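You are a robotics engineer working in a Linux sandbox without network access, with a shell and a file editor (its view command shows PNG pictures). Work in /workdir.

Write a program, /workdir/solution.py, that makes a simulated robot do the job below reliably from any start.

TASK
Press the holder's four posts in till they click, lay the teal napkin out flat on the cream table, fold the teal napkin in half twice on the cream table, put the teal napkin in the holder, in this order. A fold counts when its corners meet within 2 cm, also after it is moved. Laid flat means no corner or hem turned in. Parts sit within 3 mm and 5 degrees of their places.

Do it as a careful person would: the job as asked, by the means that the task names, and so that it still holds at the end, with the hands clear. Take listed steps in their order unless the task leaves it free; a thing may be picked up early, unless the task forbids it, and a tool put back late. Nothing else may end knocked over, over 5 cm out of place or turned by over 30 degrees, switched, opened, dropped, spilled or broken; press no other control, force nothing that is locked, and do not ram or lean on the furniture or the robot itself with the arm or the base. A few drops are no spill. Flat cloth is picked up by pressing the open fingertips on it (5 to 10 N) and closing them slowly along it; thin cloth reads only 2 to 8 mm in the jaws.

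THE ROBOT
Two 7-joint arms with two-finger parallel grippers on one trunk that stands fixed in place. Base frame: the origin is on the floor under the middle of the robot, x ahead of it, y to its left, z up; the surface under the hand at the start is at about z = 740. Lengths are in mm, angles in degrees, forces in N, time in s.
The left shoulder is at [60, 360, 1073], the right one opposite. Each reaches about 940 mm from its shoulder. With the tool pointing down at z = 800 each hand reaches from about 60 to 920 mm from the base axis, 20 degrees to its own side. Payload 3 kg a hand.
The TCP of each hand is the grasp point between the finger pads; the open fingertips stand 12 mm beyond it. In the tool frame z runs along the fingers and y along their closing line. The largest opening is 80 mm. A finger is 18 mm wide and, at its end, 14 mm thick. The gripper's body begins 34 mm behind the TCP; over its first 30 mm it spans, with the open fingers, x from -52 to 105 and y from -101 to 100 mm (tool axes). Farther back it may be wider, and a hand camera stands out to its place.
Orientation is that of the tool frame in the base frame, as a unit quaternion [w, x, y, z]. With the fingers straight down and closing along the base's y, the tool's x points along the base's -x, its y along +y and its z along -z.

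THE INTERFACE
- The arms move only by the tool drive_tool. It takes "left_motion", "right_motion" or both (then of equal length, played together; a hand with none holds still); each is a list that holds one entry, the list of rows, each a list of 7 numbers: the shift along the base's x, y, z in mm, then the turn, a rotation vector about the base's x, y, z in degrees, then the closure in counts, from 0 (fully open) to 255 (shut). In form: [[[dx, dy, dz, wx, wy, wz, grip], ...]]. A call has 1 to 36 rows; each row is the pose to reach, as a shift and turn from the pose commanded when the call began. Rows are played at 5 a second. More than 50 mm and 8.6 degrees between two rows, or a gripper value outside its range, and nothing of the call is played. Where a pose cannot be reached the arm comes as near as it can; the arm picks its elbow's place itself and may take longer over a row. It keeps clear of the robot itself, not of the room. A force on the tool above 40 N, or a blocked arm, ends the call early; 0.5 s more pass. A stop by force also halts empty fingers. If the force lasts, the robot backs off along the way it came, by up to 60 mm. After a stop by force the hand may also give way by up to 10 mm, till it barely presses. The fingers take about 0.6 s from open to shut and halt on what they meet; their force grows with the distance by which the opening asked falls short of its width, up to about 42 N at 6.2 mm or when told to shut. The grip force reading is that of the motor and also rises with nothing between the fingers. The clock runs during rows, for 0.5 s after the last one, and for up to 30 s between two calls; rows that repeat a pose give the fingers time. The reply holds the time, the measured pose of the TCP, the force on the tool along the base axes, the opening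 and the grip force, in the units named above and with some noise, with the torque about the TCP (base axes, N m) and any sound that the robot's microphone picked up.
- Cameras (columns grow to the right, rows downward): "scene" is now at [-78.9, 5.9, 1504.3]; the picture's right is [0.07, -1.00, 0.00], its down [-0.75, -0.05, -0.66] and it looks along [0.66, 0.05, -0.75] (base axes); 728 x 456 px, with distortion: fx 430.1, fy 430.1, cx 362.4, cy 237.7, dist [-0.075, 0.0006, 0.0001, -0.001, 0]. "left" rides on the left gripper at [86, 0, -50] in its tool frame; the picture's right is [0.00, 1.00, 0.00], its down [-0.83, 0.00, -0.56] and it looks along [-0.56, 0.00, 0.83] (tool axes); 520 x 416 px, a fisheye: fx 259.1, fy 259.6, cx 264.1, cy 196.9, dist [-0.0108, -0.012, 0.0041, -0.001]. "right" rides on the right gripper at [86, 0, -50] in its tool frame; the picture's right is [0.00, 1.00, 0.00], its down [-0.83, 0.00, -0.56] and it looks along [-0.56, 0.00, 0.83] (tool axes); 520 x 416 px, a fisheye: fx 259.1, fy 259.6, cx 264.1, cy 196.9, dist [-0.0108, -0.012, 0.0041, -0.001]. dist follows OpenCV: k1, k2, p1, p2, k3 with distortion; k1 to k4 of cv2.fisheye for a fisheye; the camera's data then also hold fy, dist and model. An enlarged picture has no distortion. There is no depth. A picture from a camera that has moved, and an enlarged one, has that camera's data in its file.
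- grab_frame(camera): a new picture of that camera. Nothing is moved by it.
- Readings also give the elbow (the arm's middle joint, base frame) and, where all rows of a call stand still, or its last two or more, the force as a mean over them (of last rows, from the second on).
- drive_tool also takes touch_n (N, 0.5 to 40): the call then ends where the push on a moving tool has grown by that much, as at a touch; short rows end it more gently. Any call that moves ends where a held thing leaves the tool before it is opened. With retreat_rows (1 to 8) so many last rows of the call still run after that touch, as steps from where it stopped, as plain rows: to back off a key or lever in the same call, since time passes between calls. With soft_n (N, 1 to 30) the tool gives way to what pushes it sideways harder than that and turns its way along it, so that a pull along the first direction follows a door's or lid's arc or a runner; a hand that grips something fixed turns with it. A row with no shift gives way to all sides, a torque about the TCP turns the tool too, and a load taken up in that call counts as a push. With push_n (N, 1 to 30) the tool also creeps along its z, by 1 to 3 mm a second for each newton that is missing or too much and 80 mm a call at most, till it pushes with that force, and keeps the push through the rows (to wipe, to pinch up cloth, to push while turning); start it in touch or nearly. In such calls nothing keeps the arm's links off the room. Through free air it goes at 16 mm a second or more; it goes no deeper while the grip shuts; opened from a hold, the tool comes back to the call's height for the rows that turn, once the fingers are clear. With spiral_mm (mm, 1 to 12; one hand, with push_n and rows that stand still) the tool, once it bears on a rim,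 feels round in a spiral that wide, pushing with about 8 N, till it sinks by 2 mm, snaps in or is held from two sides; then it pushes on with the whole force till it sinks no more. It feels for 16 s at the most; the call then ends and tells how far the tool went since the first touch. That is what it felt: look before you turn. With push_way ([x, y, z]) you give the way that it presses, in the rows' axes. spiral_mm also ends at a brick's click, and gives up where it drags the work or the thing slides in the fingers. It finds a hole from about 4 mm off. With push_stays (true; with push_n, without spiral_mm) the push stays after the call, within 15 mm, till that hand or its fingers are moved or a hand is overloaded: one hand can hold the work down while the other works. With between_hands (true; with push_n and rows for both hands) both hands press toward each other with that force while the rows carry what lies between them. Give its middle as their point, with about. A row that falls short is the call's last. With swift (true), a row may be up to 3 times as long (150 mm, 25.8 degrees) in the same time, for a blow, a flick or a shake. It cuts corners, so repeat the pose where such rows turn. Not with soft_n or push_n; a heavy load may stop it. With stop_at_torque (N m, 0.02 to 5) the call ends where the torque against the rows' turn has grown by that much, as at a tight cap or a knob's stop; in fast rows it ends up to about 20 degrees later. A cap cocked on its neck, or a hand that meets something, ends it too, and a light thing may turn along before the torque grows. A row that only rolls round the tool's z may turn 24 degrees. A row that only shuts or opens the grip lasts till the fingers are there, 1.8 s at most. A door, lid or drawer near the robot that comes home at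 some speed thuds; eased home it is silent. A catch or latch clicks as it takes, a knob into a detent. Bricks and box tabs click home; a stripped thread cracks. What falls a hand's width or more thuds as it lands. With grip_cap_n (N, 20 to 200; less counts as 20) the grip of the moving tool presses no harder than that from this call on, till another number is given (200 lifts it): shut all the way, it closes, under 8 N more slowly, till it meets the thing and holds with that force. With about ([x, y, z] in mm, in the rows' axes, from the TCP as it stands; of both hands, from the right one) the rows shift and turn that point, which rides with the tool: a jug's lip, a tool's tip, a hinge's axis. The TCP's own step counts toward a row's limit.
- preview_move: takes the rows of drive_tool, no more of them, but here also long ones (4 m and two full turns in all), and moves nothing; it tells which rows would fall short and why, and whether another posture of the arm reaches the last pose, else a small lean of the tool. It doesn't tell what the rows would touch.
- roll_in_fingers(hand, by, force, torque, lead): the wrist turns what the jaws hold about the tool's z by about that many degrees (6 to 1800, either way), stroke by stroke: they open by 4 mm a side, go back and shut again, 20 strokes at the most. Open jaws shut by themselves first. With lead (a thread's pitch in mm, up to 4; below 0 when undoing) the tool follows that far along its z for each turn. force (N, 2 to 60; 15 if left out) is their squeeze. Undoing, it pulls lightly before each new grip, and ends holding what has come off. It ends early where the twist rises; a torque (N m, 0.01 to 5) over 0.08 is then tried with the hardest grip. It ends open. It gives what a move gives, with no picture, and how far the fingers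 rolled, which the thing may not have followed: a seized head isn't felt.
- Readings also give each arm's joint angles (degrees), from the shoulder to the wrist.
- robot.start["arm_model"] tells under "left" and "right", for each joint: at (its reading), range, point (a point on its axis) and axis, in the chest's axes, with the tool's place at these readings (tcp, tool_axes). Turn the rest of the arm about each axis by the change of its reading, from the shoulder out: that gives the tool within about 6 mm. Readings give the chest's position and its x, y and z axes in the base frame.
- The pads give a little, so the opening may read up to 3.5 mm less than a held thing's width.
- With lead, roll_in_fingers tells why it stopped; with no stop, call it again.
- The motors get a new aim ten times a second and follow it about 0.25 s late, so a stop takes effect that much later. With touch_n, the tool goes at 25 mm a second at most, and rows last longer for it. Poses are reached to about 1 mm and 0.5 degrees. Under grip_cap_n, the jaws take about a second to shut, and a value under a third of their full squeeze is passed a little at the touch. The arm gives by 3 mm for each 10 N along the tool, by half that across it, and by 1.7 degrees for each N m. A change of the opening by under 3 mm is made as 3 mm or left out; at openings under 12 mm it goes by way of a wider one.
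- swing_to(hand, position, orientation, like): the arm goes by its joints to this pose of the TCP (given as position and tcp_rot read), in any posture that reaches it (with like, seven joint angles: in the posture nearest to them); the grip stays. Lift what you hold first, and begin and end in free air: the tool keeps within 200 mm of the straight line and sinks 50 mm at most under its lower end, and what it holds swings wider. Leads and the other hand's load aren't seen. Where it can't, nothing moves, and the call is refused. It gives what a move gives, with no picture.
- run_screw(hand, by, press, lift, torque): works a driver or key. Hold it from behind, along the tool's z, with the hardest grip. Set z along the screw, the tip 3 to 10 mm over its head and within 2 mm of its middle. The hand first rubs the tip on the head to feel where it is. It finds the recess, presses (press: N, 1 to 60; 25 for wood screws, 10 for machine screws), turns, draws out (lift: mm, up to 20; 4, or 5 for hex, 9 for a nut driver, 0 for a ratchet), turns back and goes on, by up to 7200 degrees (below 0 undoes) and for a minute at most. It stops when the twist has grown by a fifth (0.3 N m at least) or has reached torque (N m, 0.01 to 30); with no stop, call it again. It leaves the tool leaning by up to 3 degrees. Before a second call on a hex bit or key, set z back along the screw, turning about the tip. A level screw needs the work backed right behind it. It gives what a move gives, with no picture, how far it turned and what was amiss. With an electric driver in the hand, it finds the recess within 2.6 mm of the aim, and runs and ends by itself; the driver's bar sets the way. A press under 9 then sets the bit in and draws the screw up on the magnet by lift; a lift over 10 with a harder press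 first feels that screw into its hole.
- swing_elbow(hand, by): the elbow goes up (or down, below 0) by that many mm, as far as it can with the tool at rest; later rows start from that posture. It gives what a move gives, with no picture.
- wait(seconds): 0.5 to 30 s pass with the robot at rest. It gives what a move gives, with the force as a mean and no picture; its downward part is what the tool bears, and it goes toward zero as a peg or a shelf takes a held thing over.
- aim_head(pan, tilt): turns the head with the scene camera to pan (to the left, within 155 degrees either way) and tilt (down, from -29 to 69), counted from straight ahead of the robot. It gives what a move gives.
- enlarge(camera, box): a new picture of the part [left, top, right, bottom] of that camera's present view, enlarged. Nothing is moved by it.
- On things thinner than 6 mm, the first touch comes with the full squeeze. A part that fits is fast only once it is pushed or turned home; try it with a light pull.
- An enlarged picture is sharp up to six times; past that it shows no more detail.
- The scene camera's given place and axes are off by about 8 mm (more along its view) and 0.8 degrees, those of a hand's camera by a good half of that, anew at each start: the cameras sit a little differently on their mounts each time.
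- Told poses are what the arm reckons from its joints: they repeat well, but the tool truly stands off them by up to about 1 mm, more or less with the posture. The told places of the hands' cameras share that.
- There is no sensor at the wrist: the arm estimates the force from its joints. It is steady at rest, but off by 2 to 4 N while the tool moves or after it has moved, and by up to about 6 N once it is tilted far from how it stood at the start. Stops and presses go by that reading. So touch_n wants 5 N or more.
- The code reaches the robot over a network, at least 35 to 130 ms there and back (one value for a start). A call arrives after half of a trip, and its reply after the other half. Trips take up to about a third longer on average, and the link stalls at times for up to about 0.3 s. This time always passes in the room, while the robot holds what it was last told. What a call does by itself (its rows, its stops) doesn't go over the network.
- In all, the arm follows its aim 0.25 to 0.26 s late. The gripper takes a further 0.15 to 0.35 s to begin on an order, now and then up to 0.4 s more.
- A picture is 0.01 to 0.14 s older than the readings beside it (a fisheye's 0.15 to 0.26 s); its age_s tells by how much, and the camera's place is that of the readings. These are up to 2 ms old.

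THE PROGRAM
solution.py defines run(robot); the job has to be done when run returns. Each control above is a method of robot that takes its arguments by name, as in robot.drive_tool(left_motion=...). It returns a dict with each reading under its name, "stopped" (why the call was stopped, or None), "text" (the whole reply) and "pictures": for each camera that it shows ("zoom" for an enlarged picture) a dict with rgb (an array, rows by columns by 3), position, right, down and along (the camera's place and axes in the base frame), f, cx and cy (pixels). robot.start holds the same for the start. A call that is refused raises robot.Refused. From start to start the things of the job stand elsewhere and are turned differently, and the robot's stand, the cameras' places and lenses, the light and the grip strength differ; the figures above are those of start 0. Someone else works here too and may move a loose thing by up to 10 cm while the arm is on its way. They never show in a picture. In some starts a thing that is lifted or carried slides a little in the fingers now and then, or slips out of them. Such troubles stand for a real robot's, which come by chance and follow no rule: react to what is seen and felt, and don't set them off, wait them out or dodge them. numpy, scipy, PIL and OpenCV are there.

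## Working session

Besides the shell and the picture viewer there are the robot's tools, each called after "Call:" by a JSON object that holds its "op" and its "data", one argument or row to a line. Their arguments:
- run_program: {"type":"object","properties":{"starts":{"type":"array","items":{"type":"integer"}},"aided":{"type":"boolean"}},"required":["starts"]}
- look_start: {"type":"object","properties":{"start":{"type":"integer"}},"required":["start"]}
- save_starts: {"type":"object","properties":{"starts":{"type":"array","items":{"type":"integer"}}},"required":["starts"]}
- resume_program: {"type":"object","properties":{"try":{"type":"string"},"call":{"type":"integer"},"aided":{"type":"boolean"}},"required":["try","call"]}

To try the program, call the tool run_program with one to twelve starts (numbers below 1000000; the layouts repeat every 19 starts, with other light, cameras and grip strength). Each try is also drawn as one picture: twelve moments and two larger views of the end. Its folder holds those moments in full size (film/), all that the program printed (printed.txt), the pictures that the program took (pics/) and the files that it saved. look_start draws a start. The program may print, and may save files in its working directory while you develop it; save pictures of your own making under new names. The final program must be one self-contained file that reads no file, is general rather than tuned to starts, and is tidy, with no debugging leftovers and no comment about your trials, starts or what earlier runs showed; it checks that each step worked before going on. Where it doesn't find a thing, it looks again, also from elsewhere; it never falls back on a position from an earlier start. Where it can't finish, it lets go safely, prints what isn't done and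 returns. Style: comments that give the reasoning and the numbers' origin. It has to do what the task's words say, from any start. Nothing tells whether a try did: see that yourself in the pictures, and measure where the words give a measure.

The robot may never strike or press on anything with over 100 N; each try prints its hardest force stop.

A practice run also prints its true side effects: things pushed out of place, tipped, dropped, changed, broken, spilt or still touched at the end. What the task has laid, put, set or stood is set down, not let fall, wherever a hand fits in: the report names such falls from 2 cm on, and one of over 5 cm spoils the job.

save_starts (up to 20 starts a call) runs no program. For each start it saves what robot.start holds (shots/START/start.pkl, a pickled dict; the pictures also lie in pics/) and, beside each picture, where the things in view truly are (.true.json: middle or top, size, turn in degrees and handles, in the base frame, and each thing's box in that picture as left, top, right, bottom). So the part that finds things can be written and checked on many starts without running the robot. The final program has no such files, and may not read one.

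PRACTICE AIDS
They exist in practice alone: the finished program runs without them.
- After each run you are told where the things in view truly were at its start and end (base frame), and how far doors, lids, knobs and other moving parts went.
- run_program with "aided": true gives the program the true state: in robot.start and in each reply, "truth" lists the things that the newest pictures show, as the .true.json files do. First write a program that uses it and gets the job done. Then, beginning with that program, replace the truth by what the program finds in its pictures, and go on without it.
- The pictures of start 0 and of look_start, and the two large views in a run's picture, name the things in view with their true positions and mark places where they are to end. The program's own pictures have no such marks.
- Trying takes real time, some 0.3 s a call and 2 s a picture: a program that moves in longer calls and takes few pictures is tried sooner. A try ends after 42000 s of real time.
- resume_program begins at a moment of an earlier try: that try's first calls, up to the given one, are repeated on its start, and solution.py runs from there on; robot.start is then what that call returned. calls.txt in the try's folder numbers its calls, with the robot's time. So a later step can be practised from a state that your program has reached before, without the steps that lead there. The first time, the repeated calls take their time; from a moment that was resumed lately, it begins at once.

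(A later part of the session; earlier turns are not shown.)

View /workdir/v/a.png

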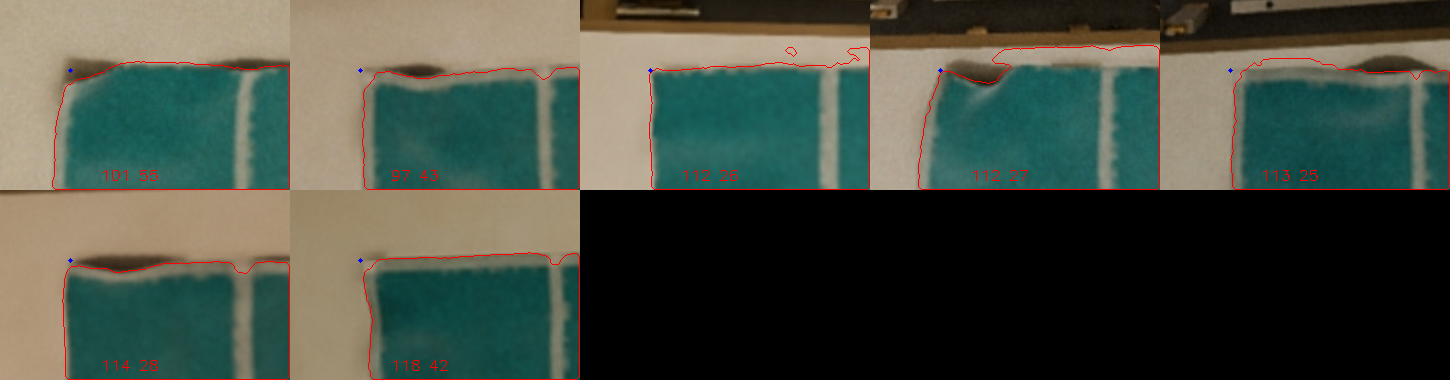

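```bash
cd /workdir/src; PYTHONPATH=/tmp python3 - <<'E'
from ed import F
F('e_shape.py').rep('''    table = ((gap > 12) & (gap < 26) & (abs(tint - 0.06) < 0.12) & seen(view, grid)).astype(np.float32)''',
'''    table = (gap > 12) & (gap < 26) & ndimage.binary_erosion(abs(tint - 0.05) < 0.13, iterations=4) & seen(view, grid)''').rep('''    beside = cv2.GaussianBlur(tint * table, (0, 0), 24) / np.maximum(cv2.GaussianBlur(table, (0, 0), 24), 1e-3)''','''    beside = cv2.GaussianBlur(tint * table, (0, 0), 24) / np.maximum(cv2.GaussianBlur(np.float32(table), (0, 0), 24), 1e-3)''').save()

F('f_cloth.py').rep('''    def brush(self, hand, way):''','''    def nudge_stance(self, place, out):
        """(hand, pose to look from, pose with the shut fingertips' outer edge just inside a corner); or None.

        The camera stands right over the corner, so that layers at different heights are seen in their true places.
        """
        level, stances = self.room.level_at(place), []
        for hand, turn in itertools.product(HANDS, (0, 20, -20, 40, -40)):
            yaw = angle_of(-out) + turn
            lookout = Pose(at(place + 75 * heading(yaw), level + 160), yaw)
            pose = tilted(at(place - NUDGE_INSET * out + 7 * heading(yaw), level + dip(8)), yaw, 8)
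            if self.room.clear(hand, lookout, 0.0) and self.room.clear(hand, pose, 0.0):
                stances.append((abs(turn) - min(wrist_bend(hand, pose), 45), hand, lookout, pose))
        return min(stances, key=lambda stance: stance[0])[1:] if stances else None

    def nudge(self, hand, pose, shift):
        """Presses the shut fingers on the top layer and draws it by that shift; it slides on the layer under it."""
        self.rig.go({hand: pose.at_height(TRAVEL_Z)})
        self.descend({hand: pose.moved(12 * UP)}, 0.0)
        self.press(4.0, [hand])
        self.shift(at(shift, 0), [hand], speed=15, rest=6, push_n=4.0, push_way=STRAIGHT_DOWN)
        log("  nudge", hand, pose, shift, self.rig.pose(hand).p - pose.p, self.rig.force(hand), round(wrist_bend(hand, pose)))  # DEV
        self.shift(25 * UP, [hand], speed=80)

    def brush(self, hand, way):''').rep('''LOOSE_JAWS = 18.0''','''NUDGE_INSET = 16.0          # so far from its tip a corner is wider than the shut fingers
LOOSE_JAWS = 18.0''').save()

F('g_napkin.py').rep('MARGIN = 11.0','MARGIN = 10.0').rep('''PASSABLE, ASKEW = 20.0, 50.0
''','''NEAT, MEET = 14.0, 19.5     # corners farther apart are drawn together; the task allows 20 mm
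ASKEW = 50.0
''').rep('''# It starts over the posts' tops; at a slope of 31 degrees the corners are drawn over the holder's edge, and none tucks under.
DOUBLED_LAY = ((251, 245, -40), (251, 175, -40),''','''# At a slope of 31 degrees the corners are dragged, also over the holder's edge, and none tucks under.
DOUBLED_LAY = ((251, 205, -40), (251, 175, -40),''').rep('''BEND = 10.0             # the front half lies on the outside of the bend as it is laid, which takes up so much more of it
''','''CARRY_HEIGHT = 245.0    # the doubled strip then hangs 25 mm over the posts
''').rep('''            shifts[hand] -= BEND / 2 * ahead
''','').rep('''                for back, z, lean in DOUBLED_LAY]

    def load''','''                for back, z, lean in ((251, CARRY_HEIGHT, -40), *DOUBLED_LAY[1:])]

    def load''').rep('HOLDER_Z + TIP + DOUBLED_LAY[0][1])]','HOLDER_Z + TIP + CARRY_HEIGHT)]').rep('''    def strip_misfit(self, outline):''','''    def match(self, place, out, mending):
        """How far apart a hand sees the layers' corners near that place; if mending, it then draws the top one to the others."""
        room, stance = self.room, self.hands.nudge_stance(place, out)
        if stance is None:
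            log("  no nudge", place, out)  # DEV
            return np.inf
        (hand, lookout, pose), level = stance, room.level_at(place)
        room.park([OTHER[hand]])
        room.travel(hand, lookout, opening=0.0, rest=1)
        window = [at(p, level) for p in placed(rectangle(140, 140) - 45, (*place, angle_of(out) - 45))]
        view = self.rig.enlarge(room.look(hand), window, hand)
        keep(room, "match", view, hand); SAVED[-1].update(place=place, out=out, level=level, ids=self.ids)  # DEV
        layers = true_layers(self, place)  # DEV
        if layers is None:
            return np.inf
        top, misfit = layers[0], spatial.distance.pdist(layers).max()
        shift = (layers[1:].min(0) + layers[1:].max(0)) / 2 - 6 * out - top
        pose = pose.moved(at(top - place, 0))
        log("  match", hand, round(misfit), ((layers - top) @ np.array([heading(angle_of(out) + t) for t in (45, -45)]).T).round().astype(int).tolist())  # DEV
        if mending and NEAT < misfit < 45 and np.linalg.norm(shift) > 5 and all(
                room.clear(hand, pose.moved(at(t * shift, 0)), 0.0) for t in (0, 1)):
            self.hands.nudge(hand, pose, shift)
        return misfit

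    def corners_meet(self, corners):
        """Whether the layers meet at each (place, way out) of a fold's open corners, after mending them up to twice."""
        for mending in (True, True, False):
            misfit = max(self.match(place, out, mending) for place, out in corners)
            if misfit < NEAT:
                break
        return misfit < MEET

    def strip_misfit(self, outline):''').rep('''        for _ in range(3):
            if self.strip_misfit(outline) > 30:
                return False
            self.fetch_holder()''','''        for _ in range(3):
            if self.strip_misfit(outline) > 30 or not self.corners_meet([outline.corner(SLANT + 180 + turn) for turn in (-45, 45)]):
                return False
            self.fetch_holder()''').rep('''                gaps(self.rig, "loaded", heading(30)); stack_views(self, outline)  # DEV
                C = corners(self.rig)  # DEV
                if AGAIN: return False  # DEV
                return self.is_loaded(outline)''','''                gaps(self.rig, "loaded", heading(30))  # DEV
                done = self.is_loaded(outline) and self.corners_meet([outline.corner(wrap(self.room.holder[2], 90) + 135)])
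                gaps(self.rig, "matched", heading(30)); done = done and not AGAIN  # DEV
                return done''').rep('''                    corner_views(self)  # DEV
''','').rep('''                probe(hands, "hang")  # DEV
                way = run_up''','''                probe(hands, "hang"); self.ids = held_ids(hands)  # DEV
                way = run_up''').rep('''        gaps(self.rig, "fold_second", heading(0)); log''','''        gaps(self.rig, "fold_second", heading(0)); table_view(self); log''').rep('and outline.fill > 0.88','and outline.fill > 0.8').rep('outline.length < 205','outline.length < 225').save()

F('e_shape.py').rep('''    def shift_to(self''','''    def corner(self, angle):
        """The box's corner that faces nearest to that angle, and the way out from it."""
        (one, one_reach), (other, other_reach) = self.side(angle - 45), self.side(angle + 45)
        out = unit(one + other)
        return self.points[np.argmax(self.points @ out)], out

    def shift_to(self''').rep('''        """The box's corner that faces nearest to that angle, and the way out from it."""
        (one, one_reach), (other, other_reach) = self.side(angle - 45), self.side(angle + 45)
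        out = unit(one + other)
''','''        """Its outermost point toward the box's corner that faces nearest to that angle, and the way out from it."""
        out = heading(angle + wrap(self.box[2] + 45 - angle, 90))
''').save()
s=open('zdev.py').read()
s+='''
def held_ids(H):
    C=corners(H.rig)
    return None if C is None else [int(np.argmin(np.linalg.norm(C-H.rig.pose(h).p,axis=1))) for h in HANDS[::-1]]
def true_layers(n,place):
    C=corners(n.rig); near=[k for k in range(4) if dist(C[k,:2],place)<80]; top=[k for k in n.ids if k in near][:1]; rest=[k for k in near if k not in n.ids]
    return C[top+rest,:2] if top and rest else None
def table_view(n):
    room=n.room; c=n.rig.pose('left').p[:2]+[-165,10]
    v=n.rig.enlarge(room.look('scene'),[at(p,742) for p in placed(rectangle(150,150)-40,(*c,90))]); keep(room,'table_corner',v); SAVED[-1].update(place=c,out=heading(135),level=TABLE_Z,ids=n.ids)
'''
open('zdev.py','w').write(s)
E
cd ..; python3 /tmp/ce.py; echo 'AGAIN=True' > src/z51.py; cat /tmp/mk.sh; tail -30 src/z50.py | cut -c1-160; cat /tmp/m1.py
```

```text
157_start101 55 right 45 [[-2, -7], [-2, -7]]
157_start97 43 right 194 [[4, 0], [4, 0]]
158_start112 26 left 12 [[-10, 0], [-1, -1]]
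158_start112 27 right 3 [[-8, -8], [-6, -7]]
158_start113 25 right -2 [[-7, 3], [-2, 3]]
158_start114 28 right 26 [[5, -4], [5, -4]]
158_start118 42 left 95 [[-1, 4], [-1, 4]]
#!/bin/bash
# usage: mk.sh STATE_RUN helper.py <<< body
cd /workdir; { cat src/$2; cat; } > src/z99.py; python3 src/build.py z99.py state=$1
        e=find_edge(n.room.look('left'),n.room.cream['left'],rim,-line); log('  edge',e)
        P=P.moved(at(-(e or 0)*line,0))
        H.pinch({'left':P},47); keep(n.room,'held',n.room.look('left'),'left')
        if not bared(n,patch): return False
    rig.go({'left':P.moved(4*UP)},speed=80)
    H.pinch({'right':poses['right']}); rig.go({h:p.moved(20*UP) for h,p in dict(poses,left=P).items()},speed=60); probe(H,'held')
    return True
FIN=((45,4,48,-40),(64,3,27,-29),(76,3,13,-18),(86,3,13,-12))
H2=((-125,30,245,-40),(-125,30,200,-40),(-45,14,150,-40),(5,8,95,-40))+FIN
H4=((-150,36,245,-40),(-150,36,180,-40),(-85,22,140,-40),(-30,12,95,-40),(15,6,62,-40))+FIN
H5=((-150,36,245,-40),(-150,36,180,-40),(-85,22,140,-40),(-30,12,95,-40),(20,6,70,-40),(62,4,60,-40),(70,3,27,-29),(78,3,13,-18),(86,3,13,-12))
H6=((-150,36,245,-40),(-150,36,180,-40),(-85,22,140,-40),(-45,14,85,-40),(-15,8,48,-40),(15,4,27,-29),(45,3,13,-18),(86,3,13,-12))
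def mpinch(n,depths=(5,164),tilts=(3,9),jaws=47,push=12,mode='pos',first=True,bow=0,hands=HANDS):
    H=n.hands; rig=n.rig; rig.look('scene'); C=corners(rig)[:,:2]
    a=heading(30); s=C@a; rear,front=C[s<s.mean()].mean(0),C[s>s.mean()].mean(0); a=unit(front-rear); line=left_of(a); ang=angle_of(a); rim=(rear+front)/2
    def PP(rim):
        pin={h:Pinch(rim-d*line,ang+90,jaws,push=push) for h,d in zip(HANDS,depths) if h in hands}
        return pin,{h:tilted(at(pin[h].place,TABLE_Z+dip(t)),ang-90*SIDE[h],t) for h,t in zip(HANDS,tilts) if h in hands}
    pin,P=PP(rim)
    if first: H.hover(pin,P)
    else: rig.go({h:p.at_height(TRAVEL_Z) for h,p in P.items()},opening=jaws,rest=2)
    v=rig.look('left'); e=find_edge(v,n.room.cream['left'],rim,-line); pin,P=PP(rim-e*line); H.pinches=pin; H.raked={h:0 for h in HANDS}
    rig.go({h:p.moved(30*UP) for h,p in P.items()},speed=200); rig.go({h:p.moved(8*UP) for h,p in P.items()},speed=60); H.press(min(push,7.0),hands)
    if push>7: H.press(push,hands)
    if mode=='pos': rig.set_jaws(hands,0.0,rows=7)
    else: H.work_jaws(0.0,{h:np.zeros(2) for h in hands},push)
    rig.go({h:Pose(rig.pose(h).p+20*UP,p.yaw,p.lean) for h,p in P.items()},speed=60); log('edge',e); return line
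def margin(n,by=16):
    H=n.hands; line=mpinch(n,depths=(5,164),push=5,hands=['left'])
    H.shift(at(-by*line,0),speed=40); H.shift(-17*UP,speed=60); H.work_jaws(56,{'left':np.zeros(2)},3.0); H.shift(25*UP,speed=100); H.rise()
o=n.see()
print(bool(n.scrape(o)))
o=n.lay_flat(); n.fold_first(o)
rb.cloth=(np.r_[n.spot,35],372,182); o=n.see(); print(n.strip_misfit(o))
n.fetch_holder=lambda: n.room.__setattr__('holder',np.array([548,n.room.table[1]-298,30.]))
print(n.fold_and_load(o))
```

```bash
cd /workdir; python3 src/build.py z51.py cap=1450; cat > /tmp/m1.py <<'E'
o=n.lay_flat(); n.fold_first(o)
rb.cloth=(np.r_[n.spot,35],372,182); o=n.see(); print(n.strip_misfit(o))
m.true_layers=lambda n,p: np.array([p+[12,-12],p])
print(n.fold_and_load(o))
for ty in (20,70,120):
  for tx in (570,670,770):
    room.table[:2]=tx,ty; room.block=np.array([tx,ty+380,0.]); n.fetch_holder(); room.seated={0,1,2,3}
    S=[n.hands.nudge_stance(m.placed((-92,95),room.holder*[1,1,0]+[0,0,30]),m.heading(165))]
    room.holder=np.array([750,ty-353,0.]); S+=[n.hands.nudge_stance(m.placed((w*186,93),(*n.spot,35)),m.heading(125-45*w)) for w in (1,-1)]
    print(tx,ty,[s and (s[0],round(s[2].yaw),round(m.wrist_bend(s[0],s[2])),round(m.dist(m.wrist_of(s[0],s[2])[:2],m.SHOULDER[s[0]][:2]))) for s in S])
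E
python3 /tmp/mock.py /tmp/m1.py; grep -c . /tmp/mock/log.txt; grep "match\|nudge\|no " /tmp/mock/log.txt | head -8 | cut -c1-150;  sed -i 's/m.TOUCH_Z+245/m.TOUCH_Z+205/' /tmp/m3.py; python3 /tmp/mock.py /tmp/m3.py | grep "True 2"
```

```text
2822 lines
7.76983642578125
False
570 20 [None, ('left', -100, 46, 564), ('right', -10, 27, 440)]
670 20 [None, ('left', -100, 52, 609), ('right', -10, 30, 470)]
770 20 [None, ('left', -100, 52, 609), ('right', -10, 30, 470)]
570 70 [None, ('left', -100, 46, 560), ('right', -10, 31, 469)]
670 70 [None, ('left', -100, 48, 575), ('right', -10, 31, 479)]
770 70 [None, ('left', -100, 48, 575), ('right', -10, 31, 479)]
570 120 [None, ('left', -100, 44, 542), ('right', -10, 33, 488)]
670 120 [None, ('left', -100, 44, 542), ('right', -10, 33, 488)]
770 120 [None, ('left', -100, 44, 542), ('right', -10, 33, 488)]
75
  match left 17 [[0, 0], [17, -3]]
  nudge left <[754.5 212.3 753.1] yaw -100 lean [-1.4 -7.9]> [-13.    6.1] [-13.    6.1  12. ] [0. 0. 4.] 54
  match right 17 [[0, 0], [3, 17]]
  nudge right <[485.8  25.  753.1] yaw -10 lean [ 7.9 -1.4]> [-6.1 11. ] [-6.1 11.  12. ] [0. 0. 4.] 29
  match left 17 [[0, 0], [17, -3]]
  nudge left <[754.5 212.3 753.1] yaw -100 lean [-1.4 -7.9]> [-13.    6.1] [-13.    6.1  12. ] [0. 0. 4.] 54
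  match right 17 [[0, 0], [3, 17]]
  nudge right <[485.8  25.  753.1] yaw -10 lean [ 7.9 -1.4]> [-6.1 11. ] [-6.1 11.  12. ] [0. 0. 4.] 29
    [(-51, 11), (129, 9)] True 211 ..... ........ ........
    [(-51, 11), (129, 12)] True 219 ..... ........ ........
    [(-51, 11), (129, 6)] True 203 ..... ........ ........
    [(-54, 11), (126, 9)] True 211 ..... ........ ........
    [(-54, 11), (126, 12)] True 219 ..... ........ ........
    [(-54, 11), (126, 6)] True 203 ..... ........ ........
```

```bash
cd /workdir; grep -n "^POST_\|^BALL\|^HOLDER\|^HOLES" src/*.py | head -12 | cut -c1-170; cat > /tmp/m4.py <<'E'
for ty in (20,120):
    room.table[:2]=670,ty; room.block=np.array([670,ty+380,0.]); n.fetch_holder(); room.seated={0,1,2,3}
    for loc in ((-92,95),(-80,110),(-100,85)):
      place=m.placed(loc,room.holder*[1,1,0]+[0,0,30]); out=m.heading(165)
      for hand in m.HANDS:
        o=[]
        for turn in (0,20,-20,40,-40,60,-60,90,-90):
            yaw=-15+turn; pose=m.tilted(m.at(place-16*out+7*m.heading(yaw),758+m.dip(8)),yaw,8)
            o.append((turn,int(m.reaches(hand,pose)),round(room.leeway(pose,0)),round(m.wrist_bend(hand,pose))))
        print(ty,loc,hand,o)
E
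python3 /tmp/mock.py /tmp/m4.py
```

```text
src/b_vision.py:5:HOLDER_SIDE, HOLDER_Z = 270.0, 758.0
src/b_vision.py:6:HOLES = 121.0 * np.array([[1, 0], [0, 1], [-1, 0], [0, -1]])   # one in the middle of each side
src/b_vision.py:10:POST_RADIUS, POST_LENGTH, POST_FOOT_Z = 7.0, 69.0, 744.0       # block and holder take 14 mm of it
src/b_vision.py:11:BALL_RADIUS = 7.6                                              # a post ends in a ball at its top
src/b_vision.py:12:POST_SEEN = 0.35                                               # posts score 0.5 to 0.8, bare table under 0.2
src/c_room.py:7:POST_JAWS = 32.0    # leaves 9 mm a side round a post
src/c_room.py:8:HOLDER_GRIP_Z = 792.0   # the TCP at a seated post: the hand's body is then 13 mm over the others
src/d_posts.py:3:POST_HOLD = 41.0    # the TCP above a held post's foot: the post's top stays 6 mm under the palm
src/zdev.py:27:HOLDERS=np.array([[604, -82], [653, -169], [452, -187], [489, -148], [570, -197], [602, -277], [557, -118], [490, -12], [662, -166], [627, -216], [660, -14
20 (-92, 95) left [(0, 1, -4, 46), (20, 1, -8, 50), (-20, 1, -8, 44), (40, 1, -8, 54), (-40, 1, -8, 43), (60, 1, 15, 58), (-60, 1, 11, 44), (90, 0, -7, 64), (-90, 1, -7, 48)]
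20 (-92, 95) right [(0, 1, -4, 13), (20, 1, -8, 11), (-20, 1, -8, 17), (40, 1, -8, 11), (-40, 1, -8, 21), (60, 1, 15, 12), (-60, 1, 11, 25), (90, 1, -7, 18), (-90, 0, -7, 30)]
20 (-80, 110) left [(0, 1, -4, 44), (20, 1, 3, 48), (-20, 1, -7, 42), (40, 1, -2, 52), (-40, 1, -8, 41), (60, 1, 12, 56), (-60, 1, -6, 42), (90, 0, -5, 61), (-90, 1, -5, 46)]
20 (-80, 110) right [(0, 1, -4, 15), (20, 1, 3, 12), (-20, 1, -7, 18), (40, 1, -2, 12), (-40, 1, -8, 22), (60, 1, 12, 13), (-60, 1, -6, 26), (90, 1, -5, 18), (-90, 0, -5, 31)]
20 (-100, 85) left [(0, 1, -4, 48), (20, 1, -8, 52), (-20, 1, -8, 46), (40, 1, -8, 56), (-40, 1, -6, 45), (60, 1, 4, 60), (-60, 1, 19, 45), (90, 0, -8, 66), (-90, 1, -8, 49)]
20 (-100, 85) right [(0, 1, -4, 13), (20, 1, -8, 10), (-20, 1, -8, 16), (40, 1, -8, 10), (-40, 1, -6, 20), (60, 1, 4, 12), (-60, 1, 19, 24), (90, 1, -8, 17), (-90, 0, -8, 29)]
120 (-92, 95) left [(0, 1, -4, 35), (20, 1, -8, 38), (-20, 1, -8, 33), (40, 1, -8, 42), (-40, 1, -8, 33), (60, 1, 15, 46), (-60, 1, 11, 34), (90, 0, -7, 52), (-90, 1, -7, 38)]
120 (-92, 95) right [(0, 1, -4, 19), (20, 1, -8, 16), (-20, 1, -8, 23), (40, 1, -8, 15), (-40, 1, -8, 27), (60, 1, 15, 15), (-60, 1, 11, 31), (90, 1, -7, 19), (-90, 0, -7, 36)]
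120 (-80, 110) left [(0, 1, -4, 34), (20, 1, 3, 37), (-20, 1, -7, 32), (40, 1, -2, 41), (-40, 1, -8, 31), (60, 1, 12, 45), (-60, 1, -6, 33), (90, 0, -5, 50), (-90, 1, -5, 37)]
120 (-80, 110) right [(0, 1, -4, 21), (20, 1, 3, 18), (-20, 1, -7, 25), (40, 1, -2, 16), (-40, 1, -8, 29), (60, 1, 12, 17), (-60, 0, -6, 32), (90, 1, -5, 20), (-90, 0, -5, 37)]
120 (-100, 85) left [(0, 1, -4, 36), (20, 1, -8, 40), (-20, 1, -8, 34), (40, 1, -8, 44), (-40, 1, -6, 34), (60, 1, 4, 48), (-60, 1, 19, 35), (90, 0, -8, 53), (-90, 1, -8, 39)]
120 (-100, 85) right [(0, 1, -4, 18), (20, 1, -8, 15), (-20, 1, -8, 22), (40, 1, -8, 14), (-40, 1, -6, 26), (60, 1, 4, 15), (-60, 1, 19, 30), (90, 1, -8, 19), (-90, 0, -8, 35)]
```

```bash
cd /workdir/src; PYTHONPATH=/tmp python3 - <<'E'
from ed import F
F('f_cloth.py').between('    def nudge_stance','    def brush(self','''    def lookout(self, place, out):
        """(hand, pose) from which a camera looks straight down on a corner, so no layer hides another by its height; or None."""
        pose = Pose(at(place - 75 * out, self.room.level_at(place) + 160), angle_of(-out))
        hands = [hand for hand in HANDS if self.room.clear(hand, pose, 0.0)]
        return hands and (max(hands, key=lambda hand: wrist_bend(hand, pose)), pose)

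    def nudge(self, hand, corner, out, shift):
        """Presses the shut fingers on the top layer's corner and draws it by that shift; it slides on the layer under it."""
        p = at(corner - NUDGE_INSET * out, self.room.level_at(corner) + TIP)
        poses = (Pose(p, angle_of(-out) + turn) for turn in sorted(range(-85, 90, 5), key=abs))
        pose = next((pose for pose in poses if all(self.room.clear(hand, pose.moved(at(t * shift, 0)), 0.0) for t in (0, 1))), None)
        if pose:
            self.rig.go({hand: pose.at_height(TRAVEL_Z)})
            self.descend({hand: pose.moved(12 * UP)}, 0.0)
            self.press(4.0, [hand])
            self.shift(at(shift, 0), [hand], speed=15, rest=6, push_n=4.0, push_way=STRAIGHT_DOWN)
            log("  nudge", hand, pose, shift, self.rig.pose(hand).p - pose.p, self.rig.force(hand), round(wrist_bend(hand, pose)))  # DEV
            self.shift(25 * UP, [hand], speed=80)

''').rep('NUDGE_INSET = 16.0          # so far from its tip a corner is wider than the shut fingers','NUDGE_INSET = 21.0          # so far from its tip a corner has room for the shut fingers').save()
F('g_napkin.py').rep('self.hands.nudge_stance(place, out)\n        if stance is None:','self.hands.lookout(place, out)\n        if not stance:').rep('(hand, lookout, pose), level','(hand, lookout), level').rep('''        pose = pose.moved(at(top - place, 0))
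''','').rep(''' > 5 and all(
                room.clear(hand, pose.moved(at(t * shift, 0)), 0.0) for t in (0, 1)):
            self.hands.nudge(hand, pose, shift)''',''' > 5:
            self.hands.nudge(hand, top, out, shift)''').save()
E
cd ..; python3 src/build.py z51.py cap=1450; cat > /tmp/m1.py <<'E'
o=n.lay_flat(); n.fold_first(o)
rb.cloth=(np.r_[n.spot,35],372,182); o=n.see(); print(n.strip_misfit(o))
m.true_layers=lambda n,p: np.array([p+[12,-12],p])
print(n.fold_and_load(o))
for ty in (20,70,120):
  for tx in (570,770):
    room.table[:2]=tx,ty; room.block=np.array([tx,ty+380,0.]); n.fetch_holder(); room.seated={0,1,2,3}
    n.match(m.placed((-92,95),room.holder*[1,1,0]+[0,0,30]),m.heading(165),True)
    room.holder=np.array([750,ty-353,0.]); [n.match(m.placed((w*186,93),(*n.spot,35)),m.heading(125-45*w),True) for w in (1,-1)]
E
python3 /tmp/mock.py /tmp/m1.py;  grep "nudge\|no " /tmp/mock/log.txt | tail -18 | cut -c1-150; grep -c "SEE loaded" /tmp/mock/log.txt
```

```text
2816 lines
7.76983642578125
False
  nudge left <[ 483.1 -239.2  770. ] yaw -65 lean [0. 0.]> [-6.2 10.4] [-6.2 10.4 12. ] [0. 0. 4.] 59
  nudge left <[712.4 228.2 752. ] yaw -100 lean [0. 0.]> [-13.    6.1] [-13.    6.1  12. ] [0. 0. 4.] 47
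  nudge right <[432.   31.8 752. ] yaw -10 lean [0. 0.]> [-6.1 11. ] [-6.1 11.  12. ] [0. 0. 4.] 32
  nudge left <[ 483.1 -239.2  770. ] yaw -65 lean [0. 0.]> [-6.2 10.4] [-6.2 10.4 12. ] [0. 0. 4.] 59
  nudge left <[757.6 228.2 752. ] yaw -100 lean [0. 0.]> [-13.    6.1] [-13.    6.1  12. ] [0. 0. 4.] 54
  nudge right <[477.2  31.8 752. ] yaw -10 lean [0. 0.]> [-6.1 11. ] [-6.1 11.  12. ] [0. 0. 4.] 36
  nudge left <[ 483.1 -189.2  770. ] yaw -65 lean [0. 0.]> [-6.2 10.4] [-6.2 10.4 12. ] [0. 0. 4.] 52
  nudge left <[712.4 265.2 752. ] yaw -100 lean [0. 0.]> [-13.    6.1] [-13.    6.1  12. ] [0. 0. 4.] 46
  nudge right <[432.   68.8 752. ] yaw -10 lean [0. 0.]> [-6.1 11. ] [-6.1 11.  12. ] [0. 0. 4.] 35
  nudge left <[ 483.1 -189.2  770. ] yaw -65 lean [0. 0.]> [-6.2 10.4] [-6.2 10.4 12. ] [0. 0. 4.] 52
  nudge left <[728.3 265.2 752. ] yaw -100 lean [0. 0.]> [-13.    6.1] [-13.    6.1  12. ] [0. 0. 4.] 49
  nudge right <[447.9  68.8 752. ] yaw -10 lean [0. 0.]> [-6.1 11. ] [-6.1 11.  12. ] [0. 0. 4.] 36
  nudge left <[ 483.1 -139.2  770. ] yaw -65 lean [0. 0.]> [-6.2 10.4] [-6.2 10.4 12. ] [0. 0. 4.] 47
  nudge left <[696.6 300.2 752. ] yaw -100 lean [0. 0.]> [-13.    6.1] [-13.    6.1  12. ] [0. 0. 4.] 44
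  nudge right <[416.2 103.8 752. ] yaw -10 lean [0. 0.]> [-6.1 11. ] [-6.1 11.  12. ] [0. 0. 4.] 37
  nudge left <[ 483.1 -139.2  770. ] yaw -65 lean [0. 0.]> [-6.2 10.4] [-6.2 10.4 12. ] [0. 0. 4.] 47
  nudge left <[696.6 300.2 752. ] yaw -100 lean [0. 0.]> [-13.    6.1] [-13.    6.1  12. ] [0. 0. 4.] 44
  nudge right <[416.2 103.8 752. ] yaw -10 lean [0. 0.]> [-6.1 11. ] [-6.1 11.  12. ] [0. 0. 4.] 37
0
```

```bash
cd /workdir; cat > /tmp/m1.py <<'E'
o=n.lay_flat(); n.fold_first(o)
rb.cloth=(np.r_[n.spot,35],372,182); o=n.see(); print(n.strip_misfit(o))
m.true_layers=lambda n,p: np.array([p+[2,-2],p]); n.is_loaded=lambda o:True
print(n.fold_and_load(o))
E
python3 /tmp/mock.py /tmp/m1.py; tail -4 /tmp/mock/log.txt | cut -c1-150
```

```text
7.76983642578125
False
  middle False
  pinch <[602.4 145.5 754.2] yaw -55 lean [ 10.3 -14.7]> <[693.6  15.2 753.3] yaw 125 lean [-5.2  7.4]> off [10.  0.  0.] [10.  0.  0.] F [ 7.   7.   
  left behind 0.44
SEE unpinched #35 [648.  74.  35.] 362 176 fill 0.989 cell [0.0, 0.93, 0.93] area 63 C 4  t 151
```

```bash
cd /workdir; sed -i 's/n.is_loaded=lambda o:True/n.is_loaded=lambda o:True; T=n.take; n.take=lambda p,q=None:T(p)/' /tmp/m1.py; python3 /tmp/mock.py /tmp/m1.py; tail -4 /tmp/mock/log.txt | cut -c1-150
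```

```text
7.76983642578125
False
SEE fold_second #20 [648.  74.  35.] 362 176 fill 0.989 cell [0.0, 0.93, 0.93] area 63 C 4  t 78
 folded False
SEE loaded #22 [629.  72.  35.] 352 172 fill 0.988 cell [0.0, 0.88, 0.88] area 60 C 4  t 91
  match right 3 [[0, 0], [0, 3]]
```

Call:
{"op": "run_program", "data": {
  "starts": [124,125,126,127,128,129,130,131,132,133,134,135],
  "aided": true
}}

```text
start 124: the program ran to its end; ended at 1451 s after 885 calls; force stops 0; side effects: nh napkin is still touched; picture: runs/161_start124/film.png
truly, at the start (base frame, mm): napkin holder middle [660.0, -147.0, 749.0], turned -4.0 degrees; beech post middle [491.0, 335.0, 778.0], turned -82.0 degrees; beech post middle [541.0, 342.0, 778.0], turned -82.0 degrees; beech post middle [590.0, 350.0, 778.0], turned -82.0 degrees; beech post middle [640.0, 357.0, 778.0], turned -82.0 degrees; teal napkin middle [615.0, 203.0, 764.0], its own corners [[531.0, 192.0, 741.0], [639.0, 83.0, 742.0], [626.0, 292.0, 747.0], [586.0, 328.0, 741.0]], 18% lying open; cream table top [670.0, 20.0, 740.0], turned -90.0 degrees; holder top [660.0, -147.0, 758.0], turned -4.0 degrees; drilled block middle [565.0, 346.0, 749.0], turned -82.0 degrees
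truly, at the end (base frame, mm): napkin holder middle [746.0, -336.0, 749.0], turned -2.0 degrees; beech post middle [742.0, -458.0, 779.0], turned -49.0 degrees; beech post middle [868.0, -341.0, 779.0], turned -115.0 degrees; beech post middle [624.0, -331.0, 779.0], turned -152.0 degrees; beech post middle [751.0, -214.0, 779.0], turned -117.0 degrees; teal napkin middle [498.0, 82.0, 746.0], its own corners [[625.0, -34.0, 741.0], [481.0, -75.0, 741.0], [644.0, 164.0, 741.0], [498.0, 196.0, 742.0]], 39% lying open; cream table top [670.0, 20.0, 740.0], turned -90.0 degrees; holder top [746.0, -336.0, 758.0], turned -2.0 degrees; drilled block middle [565.0, 347.0, 749.0], turned -82.0 degrees
truly, parts that move: drink can ring pull turns from 0 (shut) to 100 (open) degrees: -0 at the start, -0 to -0 on the way, -0 at the end

start 125: the program ran to its end; ended at 1452 s after 886 calls; force stops 0; side effects: nh napkin is still touched; picture: runs/161_start125/film.png
truly, at the start (base frame, mm): napkin holder middle [669.0, -214.0, 749.0], turned -94.0 degrees; beech post middle [608.0, 372.0, 778.0], turned -101.0 degrees; beech post middle [657.0, 362.0, 778.0], turned -101.0 degrees; beech post middle [706.0, 352.0, 778.0], turned -101.0 degrees; beech post middle [755.0, 342.0, 778.0], turned -101.0 degrees; teal napkin middle [649.0, 181.0, 763.0], its own corners [[565.0, 176.0, 741.0], [666.0, 65.0, 741.0], [644.0, 150.0, 794.0], [603.0, 307.0, 741.0]], 20% lying open; cream table top [770.0, 20.0, 740.0], turned -90.0 degrees; holder top [669.0, -214.0, 758.0], turned -94.0 degrees; drilled block middle [682.0, 357.0, 749.0], turned -101.0 degrees
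truly, at the end (base frame, mm): napkin holder middle [750.0, -350.0, 749.0], turned -97.0 degrees; beech post middle [735.0, -471.0, 779.0], turned 111.0 degrees; beech post middle [629.0, -334.0, 779.0], turned -141.0 degrees; teal napkin middle [660.0, 104.0, 743.0], its own corners [[472.0, 56.0, 742.0], [460.0, 76.0, 748.0], [777.0, 273.0, 741.0], [762.0, 247.0, 744.0]], 47% lying open; cream table top [770.0, 20.0, 740.0], turned -90.0 degrees; holder top [750.0, -350.0, 758.0], turned -97.0 degrees; drilled block middle [682.0, 359.0, 749.0], turned -101.0 degrees
truly, parts that move: drink can ring pull turns from 0 (shut) to 100 (open) degrees: -0 at the start, -0 to -0 on the way, -0 at the end

start 126: the program ran to its end; ended at 1452 s after 881 calls; force stops 1, the hardest at 48 N; side effects: nh napkin is still touched; picture: runs/161_start126/film.png
truly, at the start (base frame, mm): napkin holder middle [530.0, -86.0, 749.0], turned 89.0 degrees; beech post middle [510.0, 451.0, 778.0], turned -116.0 degrees; beech post middle [555.0, 429.0, 778.0], turned -116.0 degrees; beech post middle [600.0, 407.0, 778.0], turned -116.0 degrees; beech post middle [645.0, 386.0, 778.0], turned -116.0 degrees; teal napkin middle [564.0, 234.0, 761.0], its own corners [[481.0, 232.0, 764.0], [567.0, 115.0, 742.0], [587.0, 325.0, 754.0], [542.0, 364.0, 741.0]], 21% lying open; cream table top [620.0, 70.0, 740.0], turned -90.0 degrees; holder top [530.0, -86.0, 758.0], turned 89.0 degrees; drilled block middle [578.0, 418.0, 749.0], turned -116.0 degrees
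truly, at the end (base frame, mm): napkin holder middle [746.0, -282.0, 749.0], turned 88.0 degrees; beech post middle [625.0, -277.0, 779.0], turned -142.0 degrees; beech post middle [751.0, -160.0, 779.0], turned -125.0 degrees; teal napkin middle [620.0, 133.0, 743.0], its own corners [[714.0, 319.0, 741.0], [417.0, 85.0, 744.0], [428.0, 77.0, 745.0], [725.0, 309.0, 744.0]], 50% lying open; cream table top [620.0, 70.0, 740.0], turned -90.0 degrees; holder top [746.0, -282.0, 758.0], turned 88.0 degrees; drilled block middle [576.0, 416.0, 749.0], turned -116.0 degrees
truly, parts that move: drink can ring pull turns from 0 (shut) to 100 (open) degrees: -0 at the start, -0 to -0 on the way, -0 at the end

start 127: the program crashed; ended at 12 s after 10 calls; force stops 0; side effects: none; picture: runs/161_start127/film.png
truly, at the start (base frame, mm): napkin holder middle [694.0, -195.0, 749.0], turned -16.0 degrees; beech post middle [601.0, 320.0, 778.0], turned -79.0 degrees; beech post middle [650.0, 330.0, 779.0], turned -79.0 degrees; beech post middle [699.0, 339.0, 778.0], turned -79.0 degrees; beech post middle [748.0, 349.0, 778.0], turned -79.0 degrees; teal napkin middle [655.0, 217.0, 766.0], its own corners [[589.0, 202.0, 741.0], [706.0, 115.0, 753.0], [639.0, 191.0, 812.0], [574.0, 306.0, 779.0]], 16% lying open; cream table top [770.0, 20.0, 740.0], turned -90.0 degrees; holder top [694.0, -195.0, 758.0], turned -16.0 degrees; drilled block middle [674.0, 335.0, 749.0], turned -79.0 degrees
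truly, at the end (base frame, mm): napkin holder middle [694.0, -195.0, 749.0], turned -16.0 degrees; beech post middle [601.0, 320.0, 778.0], turned -79.0 degrees; beech post middle [650.0, 330.0, 779.0], turned -79.0 degrees; beech post middle [699.0, 339.0, 778.0], turned -79.0 degrees; beech post middle [748.0, 349.0, 778.0], turned -79.0 degrees; teal napkin middle [655.0, 217.0, 766.0], its own corners [[589.0, 202.0, 741.0], [706.0, 115.0, 753.0], [639.0, 191.0, 812.0], [574.0, 306.0, 779.0]], 16% lying open; cream table top [770.0, 20.0, 740.0], turned -90.0 degrees; holder top [694.0, -195.0, 758.0], turned -16.0 degrees
Not done: pressing all four posts in, and the napkin's steps (the table, the holder or the posts' block was not found).
Traceback (most recent call last):
  File "solution.py", line 2814, in run
    try: _run(robot)
         ~~~~^^^^^^^
  File "solution.py", line 2713, in run
    n = Napkin(room); o = n.see("end", HOLDER_Z + 6); gaps(room.rig, "end", heading(0)); log(" end", n.is_loaded(o), room.holder, room.home)  # DEV
  File "solution.py", line 2150, in __init__
    self.near, self.far = room.table[0] + np.array([-0.5, 0.5]) * TABLE_SIZE[0]
                          ~~~~~~~~~~^^^
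TypeError: 'NoneType' object is not subscriptable

start 128: the program ran to its end; ended at 1451 s after 844 calls; force stops 0; side effects: none; picture: runs/161_start128/film.png
truly, at the start (base frame, mm): napkin holder middle [519.0, -75.0, 749.0], turned 15.0 degrees; beech post middle [467.0, 458.0, 778.0], turned -89.0 degrees; beech post middle [517.0, 459.0, 778.0], turned -89.0 degrees; beech post middle [567.0, 461.0, 778.0], turned -89.0 degrees; beech post middle [617.0, 462.0, 778.0], turned -89.0 degrees; teal napkin middle [459.0, 200.0, 767.0], its own corners [[388.0, 167.0, 745.0], [512.0, 99.0, 741.0], [444.0, 160.0, 820.0], [405.0, 347.0, 741.0]], 17% lying open; cream table top [620.0, 70.0, 740.0], turned -90.0 degrees; holder top [519.0, -75.0, 758.0], turned 15.0 degrees; drilled block middle [542.0, 460.0, 749.0], turned -89.0 degrees
truly, at the end (base frame, mm): napkin holder middle [745.0, -284.0, 749.0], turned -2.0 degrees; beech post middle [750.0, -162.0, 779.0], turned -145.0 degrees; beech post middle [624.0, -280.0, 779.0], turned -161.0 degrees; beech post middle [867.0, -289.0, 779.0], turned -143.0 degrees; beech post middle [741.0, -406.0, 779.0], turned -156.0 degrees; teal napkin middle [597.0, 134.0, 742.0], its own corners [[419.0, -4.0, 741.0], [406.0, 302.0, 741.0], [772.0, 312.0, 741.0], [767.0, -32.0, 741.0]], 89% lying open; cream table top [620.0, 70.0, 740.0], turned -90.0 degrees; holder top [745.0, -284.0, 758.0], turned -2.0 degrees
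truly, parts that move: drink can ring pull turns from 0 (shut) to 100 (open) degrees: -0 at the start, -0 to -0 on the way, -0 at the end

start 129: the program ran to its end; ended at 1450 s after 814 calls; force stops 0; side effects: none; picture: runs/161_start129/film.png
truly, at the start (base frame, mm): napkin holder middle [468.0, -175.0, 749.0], turned -46.0 degrees; beech post middle [491.0, 335.0, 778.0], turned -92.0 degrees; beech post middle [541.0, 333.0, 778.0], turned -92.0 degrees; beech post middle [591.0, 332.0, 778.0], turned -92.0 degrees; beech post middle [641.0, 330.0, 778.0], turned -92.0 degrees; teal napkin middle [532.0, 186.0, 760.0], its own corners [[474.0, 135.0, 746.0], [595.0, 81.0, 748.0], [514.0, 290.0, 769.0], [414.0, 277.0, 741.0]], 23% lying open; cream table top [570.0, 20.0, 740.0], turned -90.0 degrees; holder top [468.0, -175.0, 758.0], turned -46.0 degrees; drilled block middle [566.0, 332.0, 749.0], turned -92.0 degrees
truly, at the end (base frame, mm): napkin holder middle [753.0, -331.0, 749.0], turned -88.0 degrees; beech post middle [757.0, -453.0, 779.0], turned 179.0 degrees; beech post middle [749.0, -209.0, 779.0], turned 173.0 degrees; beech post middle [875.0, -327.0, 779.0], turned -173.0 degrees; beech post middle [631.0, -335.0, 779.0], turned 166.0 degrees; teal napkin middle [594.0, 64.0, 743.0], its own corners [[767.0, -125.0, 743.0], [728.0, 159.0, 741.0], [428.0, 264.0, 741.0], [403.0, -100.0, 741.0]], 89% lying open; cream table top [570.0, 20.0, 740.0], turned -90.0 degrees; holder top [753.0, -331.0, 758.0], turned -88.0 degrees; drilled block middle [566.0, 334.0, 749.0], turned -93.0 degrees
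truly, parts that move: drink can ring pull turns from 0 (shut) to 100 (open) degrees: -0 at the start, -0 to -0 on the way, -0 at the end

start 130: the program ran to its end; ended at 1452 s after 837 calls; force stops 0; side effects: nh napkin is still touched; picture: runs/161_start130/film.png
truly, at the start (base frame, mm): napkin holder middle [546.0, -122.0, 749.0], turned -94.0 degrees; beech post middle [317.0, 365.0, 778.0], turned -98.0 degrees; beech post middle [366.0, 359.0, 778.0], turned -98.0 degrees; beech post middle [416.0, 352.0, 778.0], turned -98.0 degrees; beech post middle [466.0, 345.0, 778.0], turned -98.0 degrees; teal napkin middle [467.0, 211.0, 762.0], its own corners [[387.0, 223.0, 741.0], [462.0, 109.0, 742.0], [444.0, 224.0, 805.0], [435.0, 329.0, 744.0]], 18% lying open; cream table top [570.0, 20.0, 740.0], turned -90.0 degrees; holder top [546.0, -122.0, 758.0], turned -94.0 degrees; drilled block middle [391.0, 355.0, 749.0], turned -98.0 degrees
truly, at the end (base frame, mm): napkin holder middle [762.0, -329.0, 749.0], turned -84.0 degrees; beech post middle [641.0, -341.0, 779.0], turned -133.0 degrees; beech post middle [751.0, -208.0, 779.0], turned -117.0 degrees; teal napkin middle [615.0, 103.0, 742.0], its own corners [[421.0, -74.0, 741.0], [440.0, 292.0, 741.0], [809.0, 278.0, 741.0], [762.0, -80.0, 746.0]], 94% lying open; cream table top [570.0, 20.0, 740.0], turned -90.0 degrees; drilled block middle [391.0, 355.0, 749.0], turned -98.0 degrees
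truly, parts that move: drink can ring pull turns from 0 (shut) to 100 (open) degrees: -0 at the start, -0 to -0 on the way, -0 at the end

start 131: the program ran to its end; ended at 1451 s after 861 calls; force stops 0; side effects: none; picture: runs/161_start131/film.png
truly, at the start (base frame, mm): napkin holder middle [789.0, -148.0, 749.0], turned -139.0 degrees; beech post middle [635.0, 333.0, 778.0], turned -59.0 degrees; beech post middle [678.0, 359.0, 778.0], turned -59.0 degrees; beech post middle [720.0, 385.0, 778.0], turned -59.0 degrees; beech post middle [763.0, 410.0, 778.0], turned -59.0 degrees; teal napkin middle [638.0, 153.0, 761.0], its own corners [[578.0, 132.0, 741.0], [674.0, 39.0, 742.0], [628.0, 227.0, 783.0], [602.0, 302.0, 741.0]], 20% lying open; cream table top [770.0, 20.0, 740.0], turned -90.0 degrees; holder top [789.0, -148.0, 758.0], turned -139.0 degrees; drilled block middle [699.0, 372.0, 749.0], turned -59.0 degrees
truly, at the end (base frame, mm): napkin holder middle [754.0, -322.0, 749.0], turned -175.0 degrees; beech post middle [876.0, -312.0, 779.0], turned 94.0 degrees; beech post middle [764.0, -443.0, 779.0], turned 87.0 degrees; beech post middle [745.0, -200.0, 779.0], turned -53.0 degrees; beech post middle [633.0, -332.0, 779.0], turned -10.0 degrees; teal napkin middle [629.0, 89.0, 742.0], its own corners [[419.0, 66.0, 743.0], [431.0, 58.0, 746.0], [746.0, 257.0, 744.0], [736.0, 262.0, 751.0]], 51% lying open; cream table top [770.0, 20.0, 740.0], turned -90.0 degrees; holder top [754.0, -322.0, 758.0], turned -175.0 degrees
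truly, parts that move: drink can ring pull turns from 0 (shut) to 100 (open) degrees: -0 at the start, -0 to -0 on the way, -0 at the end

start 132: the program ran to its end; ended at 1453 s after 881 calls; force stops 0; side effects: nh napkin is still touched; picture: runs/161_start132/film.png
truly, at the start (base frame, mm): napkin holder middle [729.0, -229.0, 749.0], turned 179.0 degrees; beech post middle [601.0, 374.0, 778.0], turned -81.0 degrees; beech post middle [651.0, 381.0, 778.0], turned -81.0 degrees; beech post middle [700.0, 389.0, 778.0], turned -81.0 degrees; beech post middle [750.0, 396.0, 778.0], turned -81.0 degrees; teal napkin middle [659.0, 143.0, 759.0], its own corners [[580.0, 145.0, 752.0], [627.0, 26.0, 741.0], [686.0, 212.0, 778.0], [682.0, 274.0, 741.0]], 21% lying open; cream table top [770.0, 20.0, 740.0], turned -90.0 degrees; holder top [729.0, -229.0, 758.0], turned 179.0 degrees; drilled block middle [675.0, 385.0, 749.0], turned -81.0 degrees
truly, at the end (base frame, mm): napkin holder middle [749.0, -334.0, 749.0], turned 179.0 degrees; beech post middle [871.0, -336.0, 779.0], turned 121.0 degrees; beech post middle [627.0, -333.0, 779.0], turned -127.0 degrees; beech post middle [750.0, -212.0, 779.0], turned -115.0 degrees; beech post middle [747.0, -456.0, 779.0], turned 111.0 degrees; teal napkin middle [533.0, 151.0, 749.0], its own corners [[511.0, -38.0, 744.0], [456.0, 209.0, 744.0], [696.0, 301.0, 741.0], [505.0, 178.0, 740.0]], 35% lying open; cream table top [770.0, 20.0, 740.0], turned -90.0 degrees; holder top [749.0, -334.0, 758.0], turned 179.0 degrees; drilled block middle [675.0, 386.0, 749.0], turned -81.0 degrees
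truly, parts that move: drink can ring pull turns from 0 (shut) to 100 (open) degrees: -0 at the start, -0 to -0 on the way, -0 at the end

start 133: the program ran to its end; ended at 1452 s after 880 calls; force stops 2, the hardest at 56 N; side effects: none; picture: runs/161_start133/film.png
truly, at the start (base frame, mm): napkin holder middle [604.0, -82.0, 749.0], turned -96.0 degrees; beech post middle [518.0, 466.0, 778.0], turned -97.0 degrees; beech post middle [567.0, 459.0, 778.0], turned -97.0 degrees; beech post middle [617.0, 453.0, 778.0], turned -97.0 degrees; beech post middle [667.0, 446.0, 778.0], turned -97.0 degrees; teal napkin middle [692.0, 213.0, 761.0], its own corners [[634.0, 244.0, 756.0], [653.0, 94.0, 747.0], [706.0, 264.0, 787.0], [718.0, 359.0, 741.0]], 20% lying open; cream table top [720.0, 70.0, 740.0], turned -90.0 degrees; holder top [604.0, -82.0, 758.0], turned -96.0 degrees; drilled block middle [592.0, 456.0, 749.0], turned -97.0 degrees
truly, at the end (base frame, mm): napkin holder middle [574.0, -206.0, 749.0], turned -57.0 degrees; beech post middle [639.0, -309.0, 779.0], turned -101.0 degrees; beech post middle [677.0, -141.0, 779.0], turned -88.0 degrees; beech post middle [471.0, -272.0, 779.0], turned -97.0 degrees; beech post middle [508.0, -103.0, 779.0], turned -81.0 degrees; teal napkin middle [479.0, 49.0, 762.0], its own corners [[491.0, 7.0, 741.0], [453.0, 86.0, 740.0], [476.0, 111.0, 741.0], [435.0, 67.0, 790.0]], 15% lying open; cream table top [720.0, 70.0, 740.0], turned -90.0 degrees; holder top [574.0, -206.0, 758.0], turned -57.0 degrees; drink can ring pull middle [653.0, -573.0, 1024.0], turned to -0.0 degrees (shut 0.0, open 100.0); drink can middle [648.0, -570.0, 968.0], turned -120.0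 degrees
truly, parts that move: drink can ring pull turns from 0 (shut) to 100 (open) degrees: -0 at the start, -0 to -0 on the way, -0 at the end

start 134: the program ran to its end; ended at 1461 s after 897 calls; force stops 0; side effects: nh napkin is still touched; picture: runs/161_start134/film.png
truly, at the start (base frame, mm): napkin holder middle [653.0, -169.0, 749.0], turned 137.0 degrees; beech post middle [431.0, 416.0, 778.0], turned -102.0 degrees; beech post middle [480.0, 405.0, 778.0], turned -102.0 degrees; beech post middle [529.0, 394.0, 778.0], turned -102.0 degrees; beech post middle [578.0, 384.0, 778.0], turned -102.0 degrees; teal napkin middle [605.0, 169.0, 763.0], its own corners [[535.0, 127.0, 744.0], [669.0, 75.0, 741.0], [593.0, 183.0, 806.0], [507.0, 269.0, 741.0]], 19% lying open; cream table top [670.0, 20.0, 740.0], turned -90.0 degrees; holder top [653.0, -169.0, 758.0], turned 137.0 degrees; drilled block middle [505.0, 400.0, 749.0], turned -102.0 degrees
truly, at the end (base frame, mm): napkin holder middle [581.0, -252.0, 749.0], turned -148.0 degrees; beech post middle [517.0, -148.0, 779.0], turned -59.0 degrees; beech post middle [645.0, -356.0, 779.0], turned -78.0 degrees; beech post middle [685.0, -188.0, 779.0], turned -59.0 degrees; beech post middle [477.0, -316.0, 779.0], turned -159.0 degrees; teal napkin middle [634.0, 90.0, 743.0], its own corners [[452.0, 61.0, 742.0], [443.0, 54.0, 741.0], [707.0, 268.0, 741.0], [718.0, 260.0, 747.0]], 47% lying open; cream table top [670.0, 20.0, 740.0], turned -90.0 degrees; holder top [581.0, -252.0, 758.0], turned -148.0 degrees; drilled block middle [505.0, 401.0, 749.0], turned -102.0 degrees
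truly, parts that move: drink can ring pull turns from 0 (shut) to 100 (open) degrees: -0 at the start, -0 to -0 on the way, -0 at the end

start 135: the program ran to its end; ended at 1450 s after 847 calls; force stops 3, the hardest at 56 N; side effects: nh napkin is still touched; picture: runs/161_start135/film.png
truly, at the start (base frame, mm): napkin holder middle [452.0, -186.0, 749.0], turned 17.0 degrees; beech post middle [478.0, 430.0, 778.0], turned -78.0 degrees; beech post middle [527.0, 440.0, 778.0], turned -78.0 degrees; beech post middle [576.0, 450.0, 778.0], turned -78.0 degrees; beech post middle [625.0, 460.0, 778.0], turned -78.0 degrees; teal napkin middle [497.0, 251.0, 762.0], its own corners [[417.0, 235.0, 749.0], [541.0, 154.0, 741.0], [486.0, 258.0, 794.0], [415.0, 355.0, 741.0]], 19% lying open; cream table top [570.0, 70.0, 740.0], turned -90.0 degrees; holder top [452.0, -186.0, 758.0], turned 17.0 degrees; drilled block middle [551.0, 445.0, 749.0], turned -78.0 degrees
truly, at the end (base frame, mm): napkin holder middle [742.0, -285.0, 749.0], turned -4.0 degrees; beech post middle [733.0, -407.0, 779.0], turned 170.0 degrees; beech post middle [621.0, -276.0, 779.0], turned -168.0 degrees; beech post middle [864.0, -295.0, 779.0], turned -145.0 degrees; teal napkin middle [586.0, 107.0, 742.0], its own corners [[672.0, 293.0, 741.0], [381.0, 57.0, 745.0], [411.0, 65.0, 742.0], [680.0, 286.0, 748.0]], 51% lying open; cream table top [570.0, 70.0, 740.0], turned -90.0 degrees; drilled block middle [551.0, 446.0, 749.0], turned -78.0 degrees
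truly, parts that move: drink can ring pull turns from 0 (shut) to 100 (open) degrees: -0 at the start, -0 to -0 on the way, -0 at the end
```

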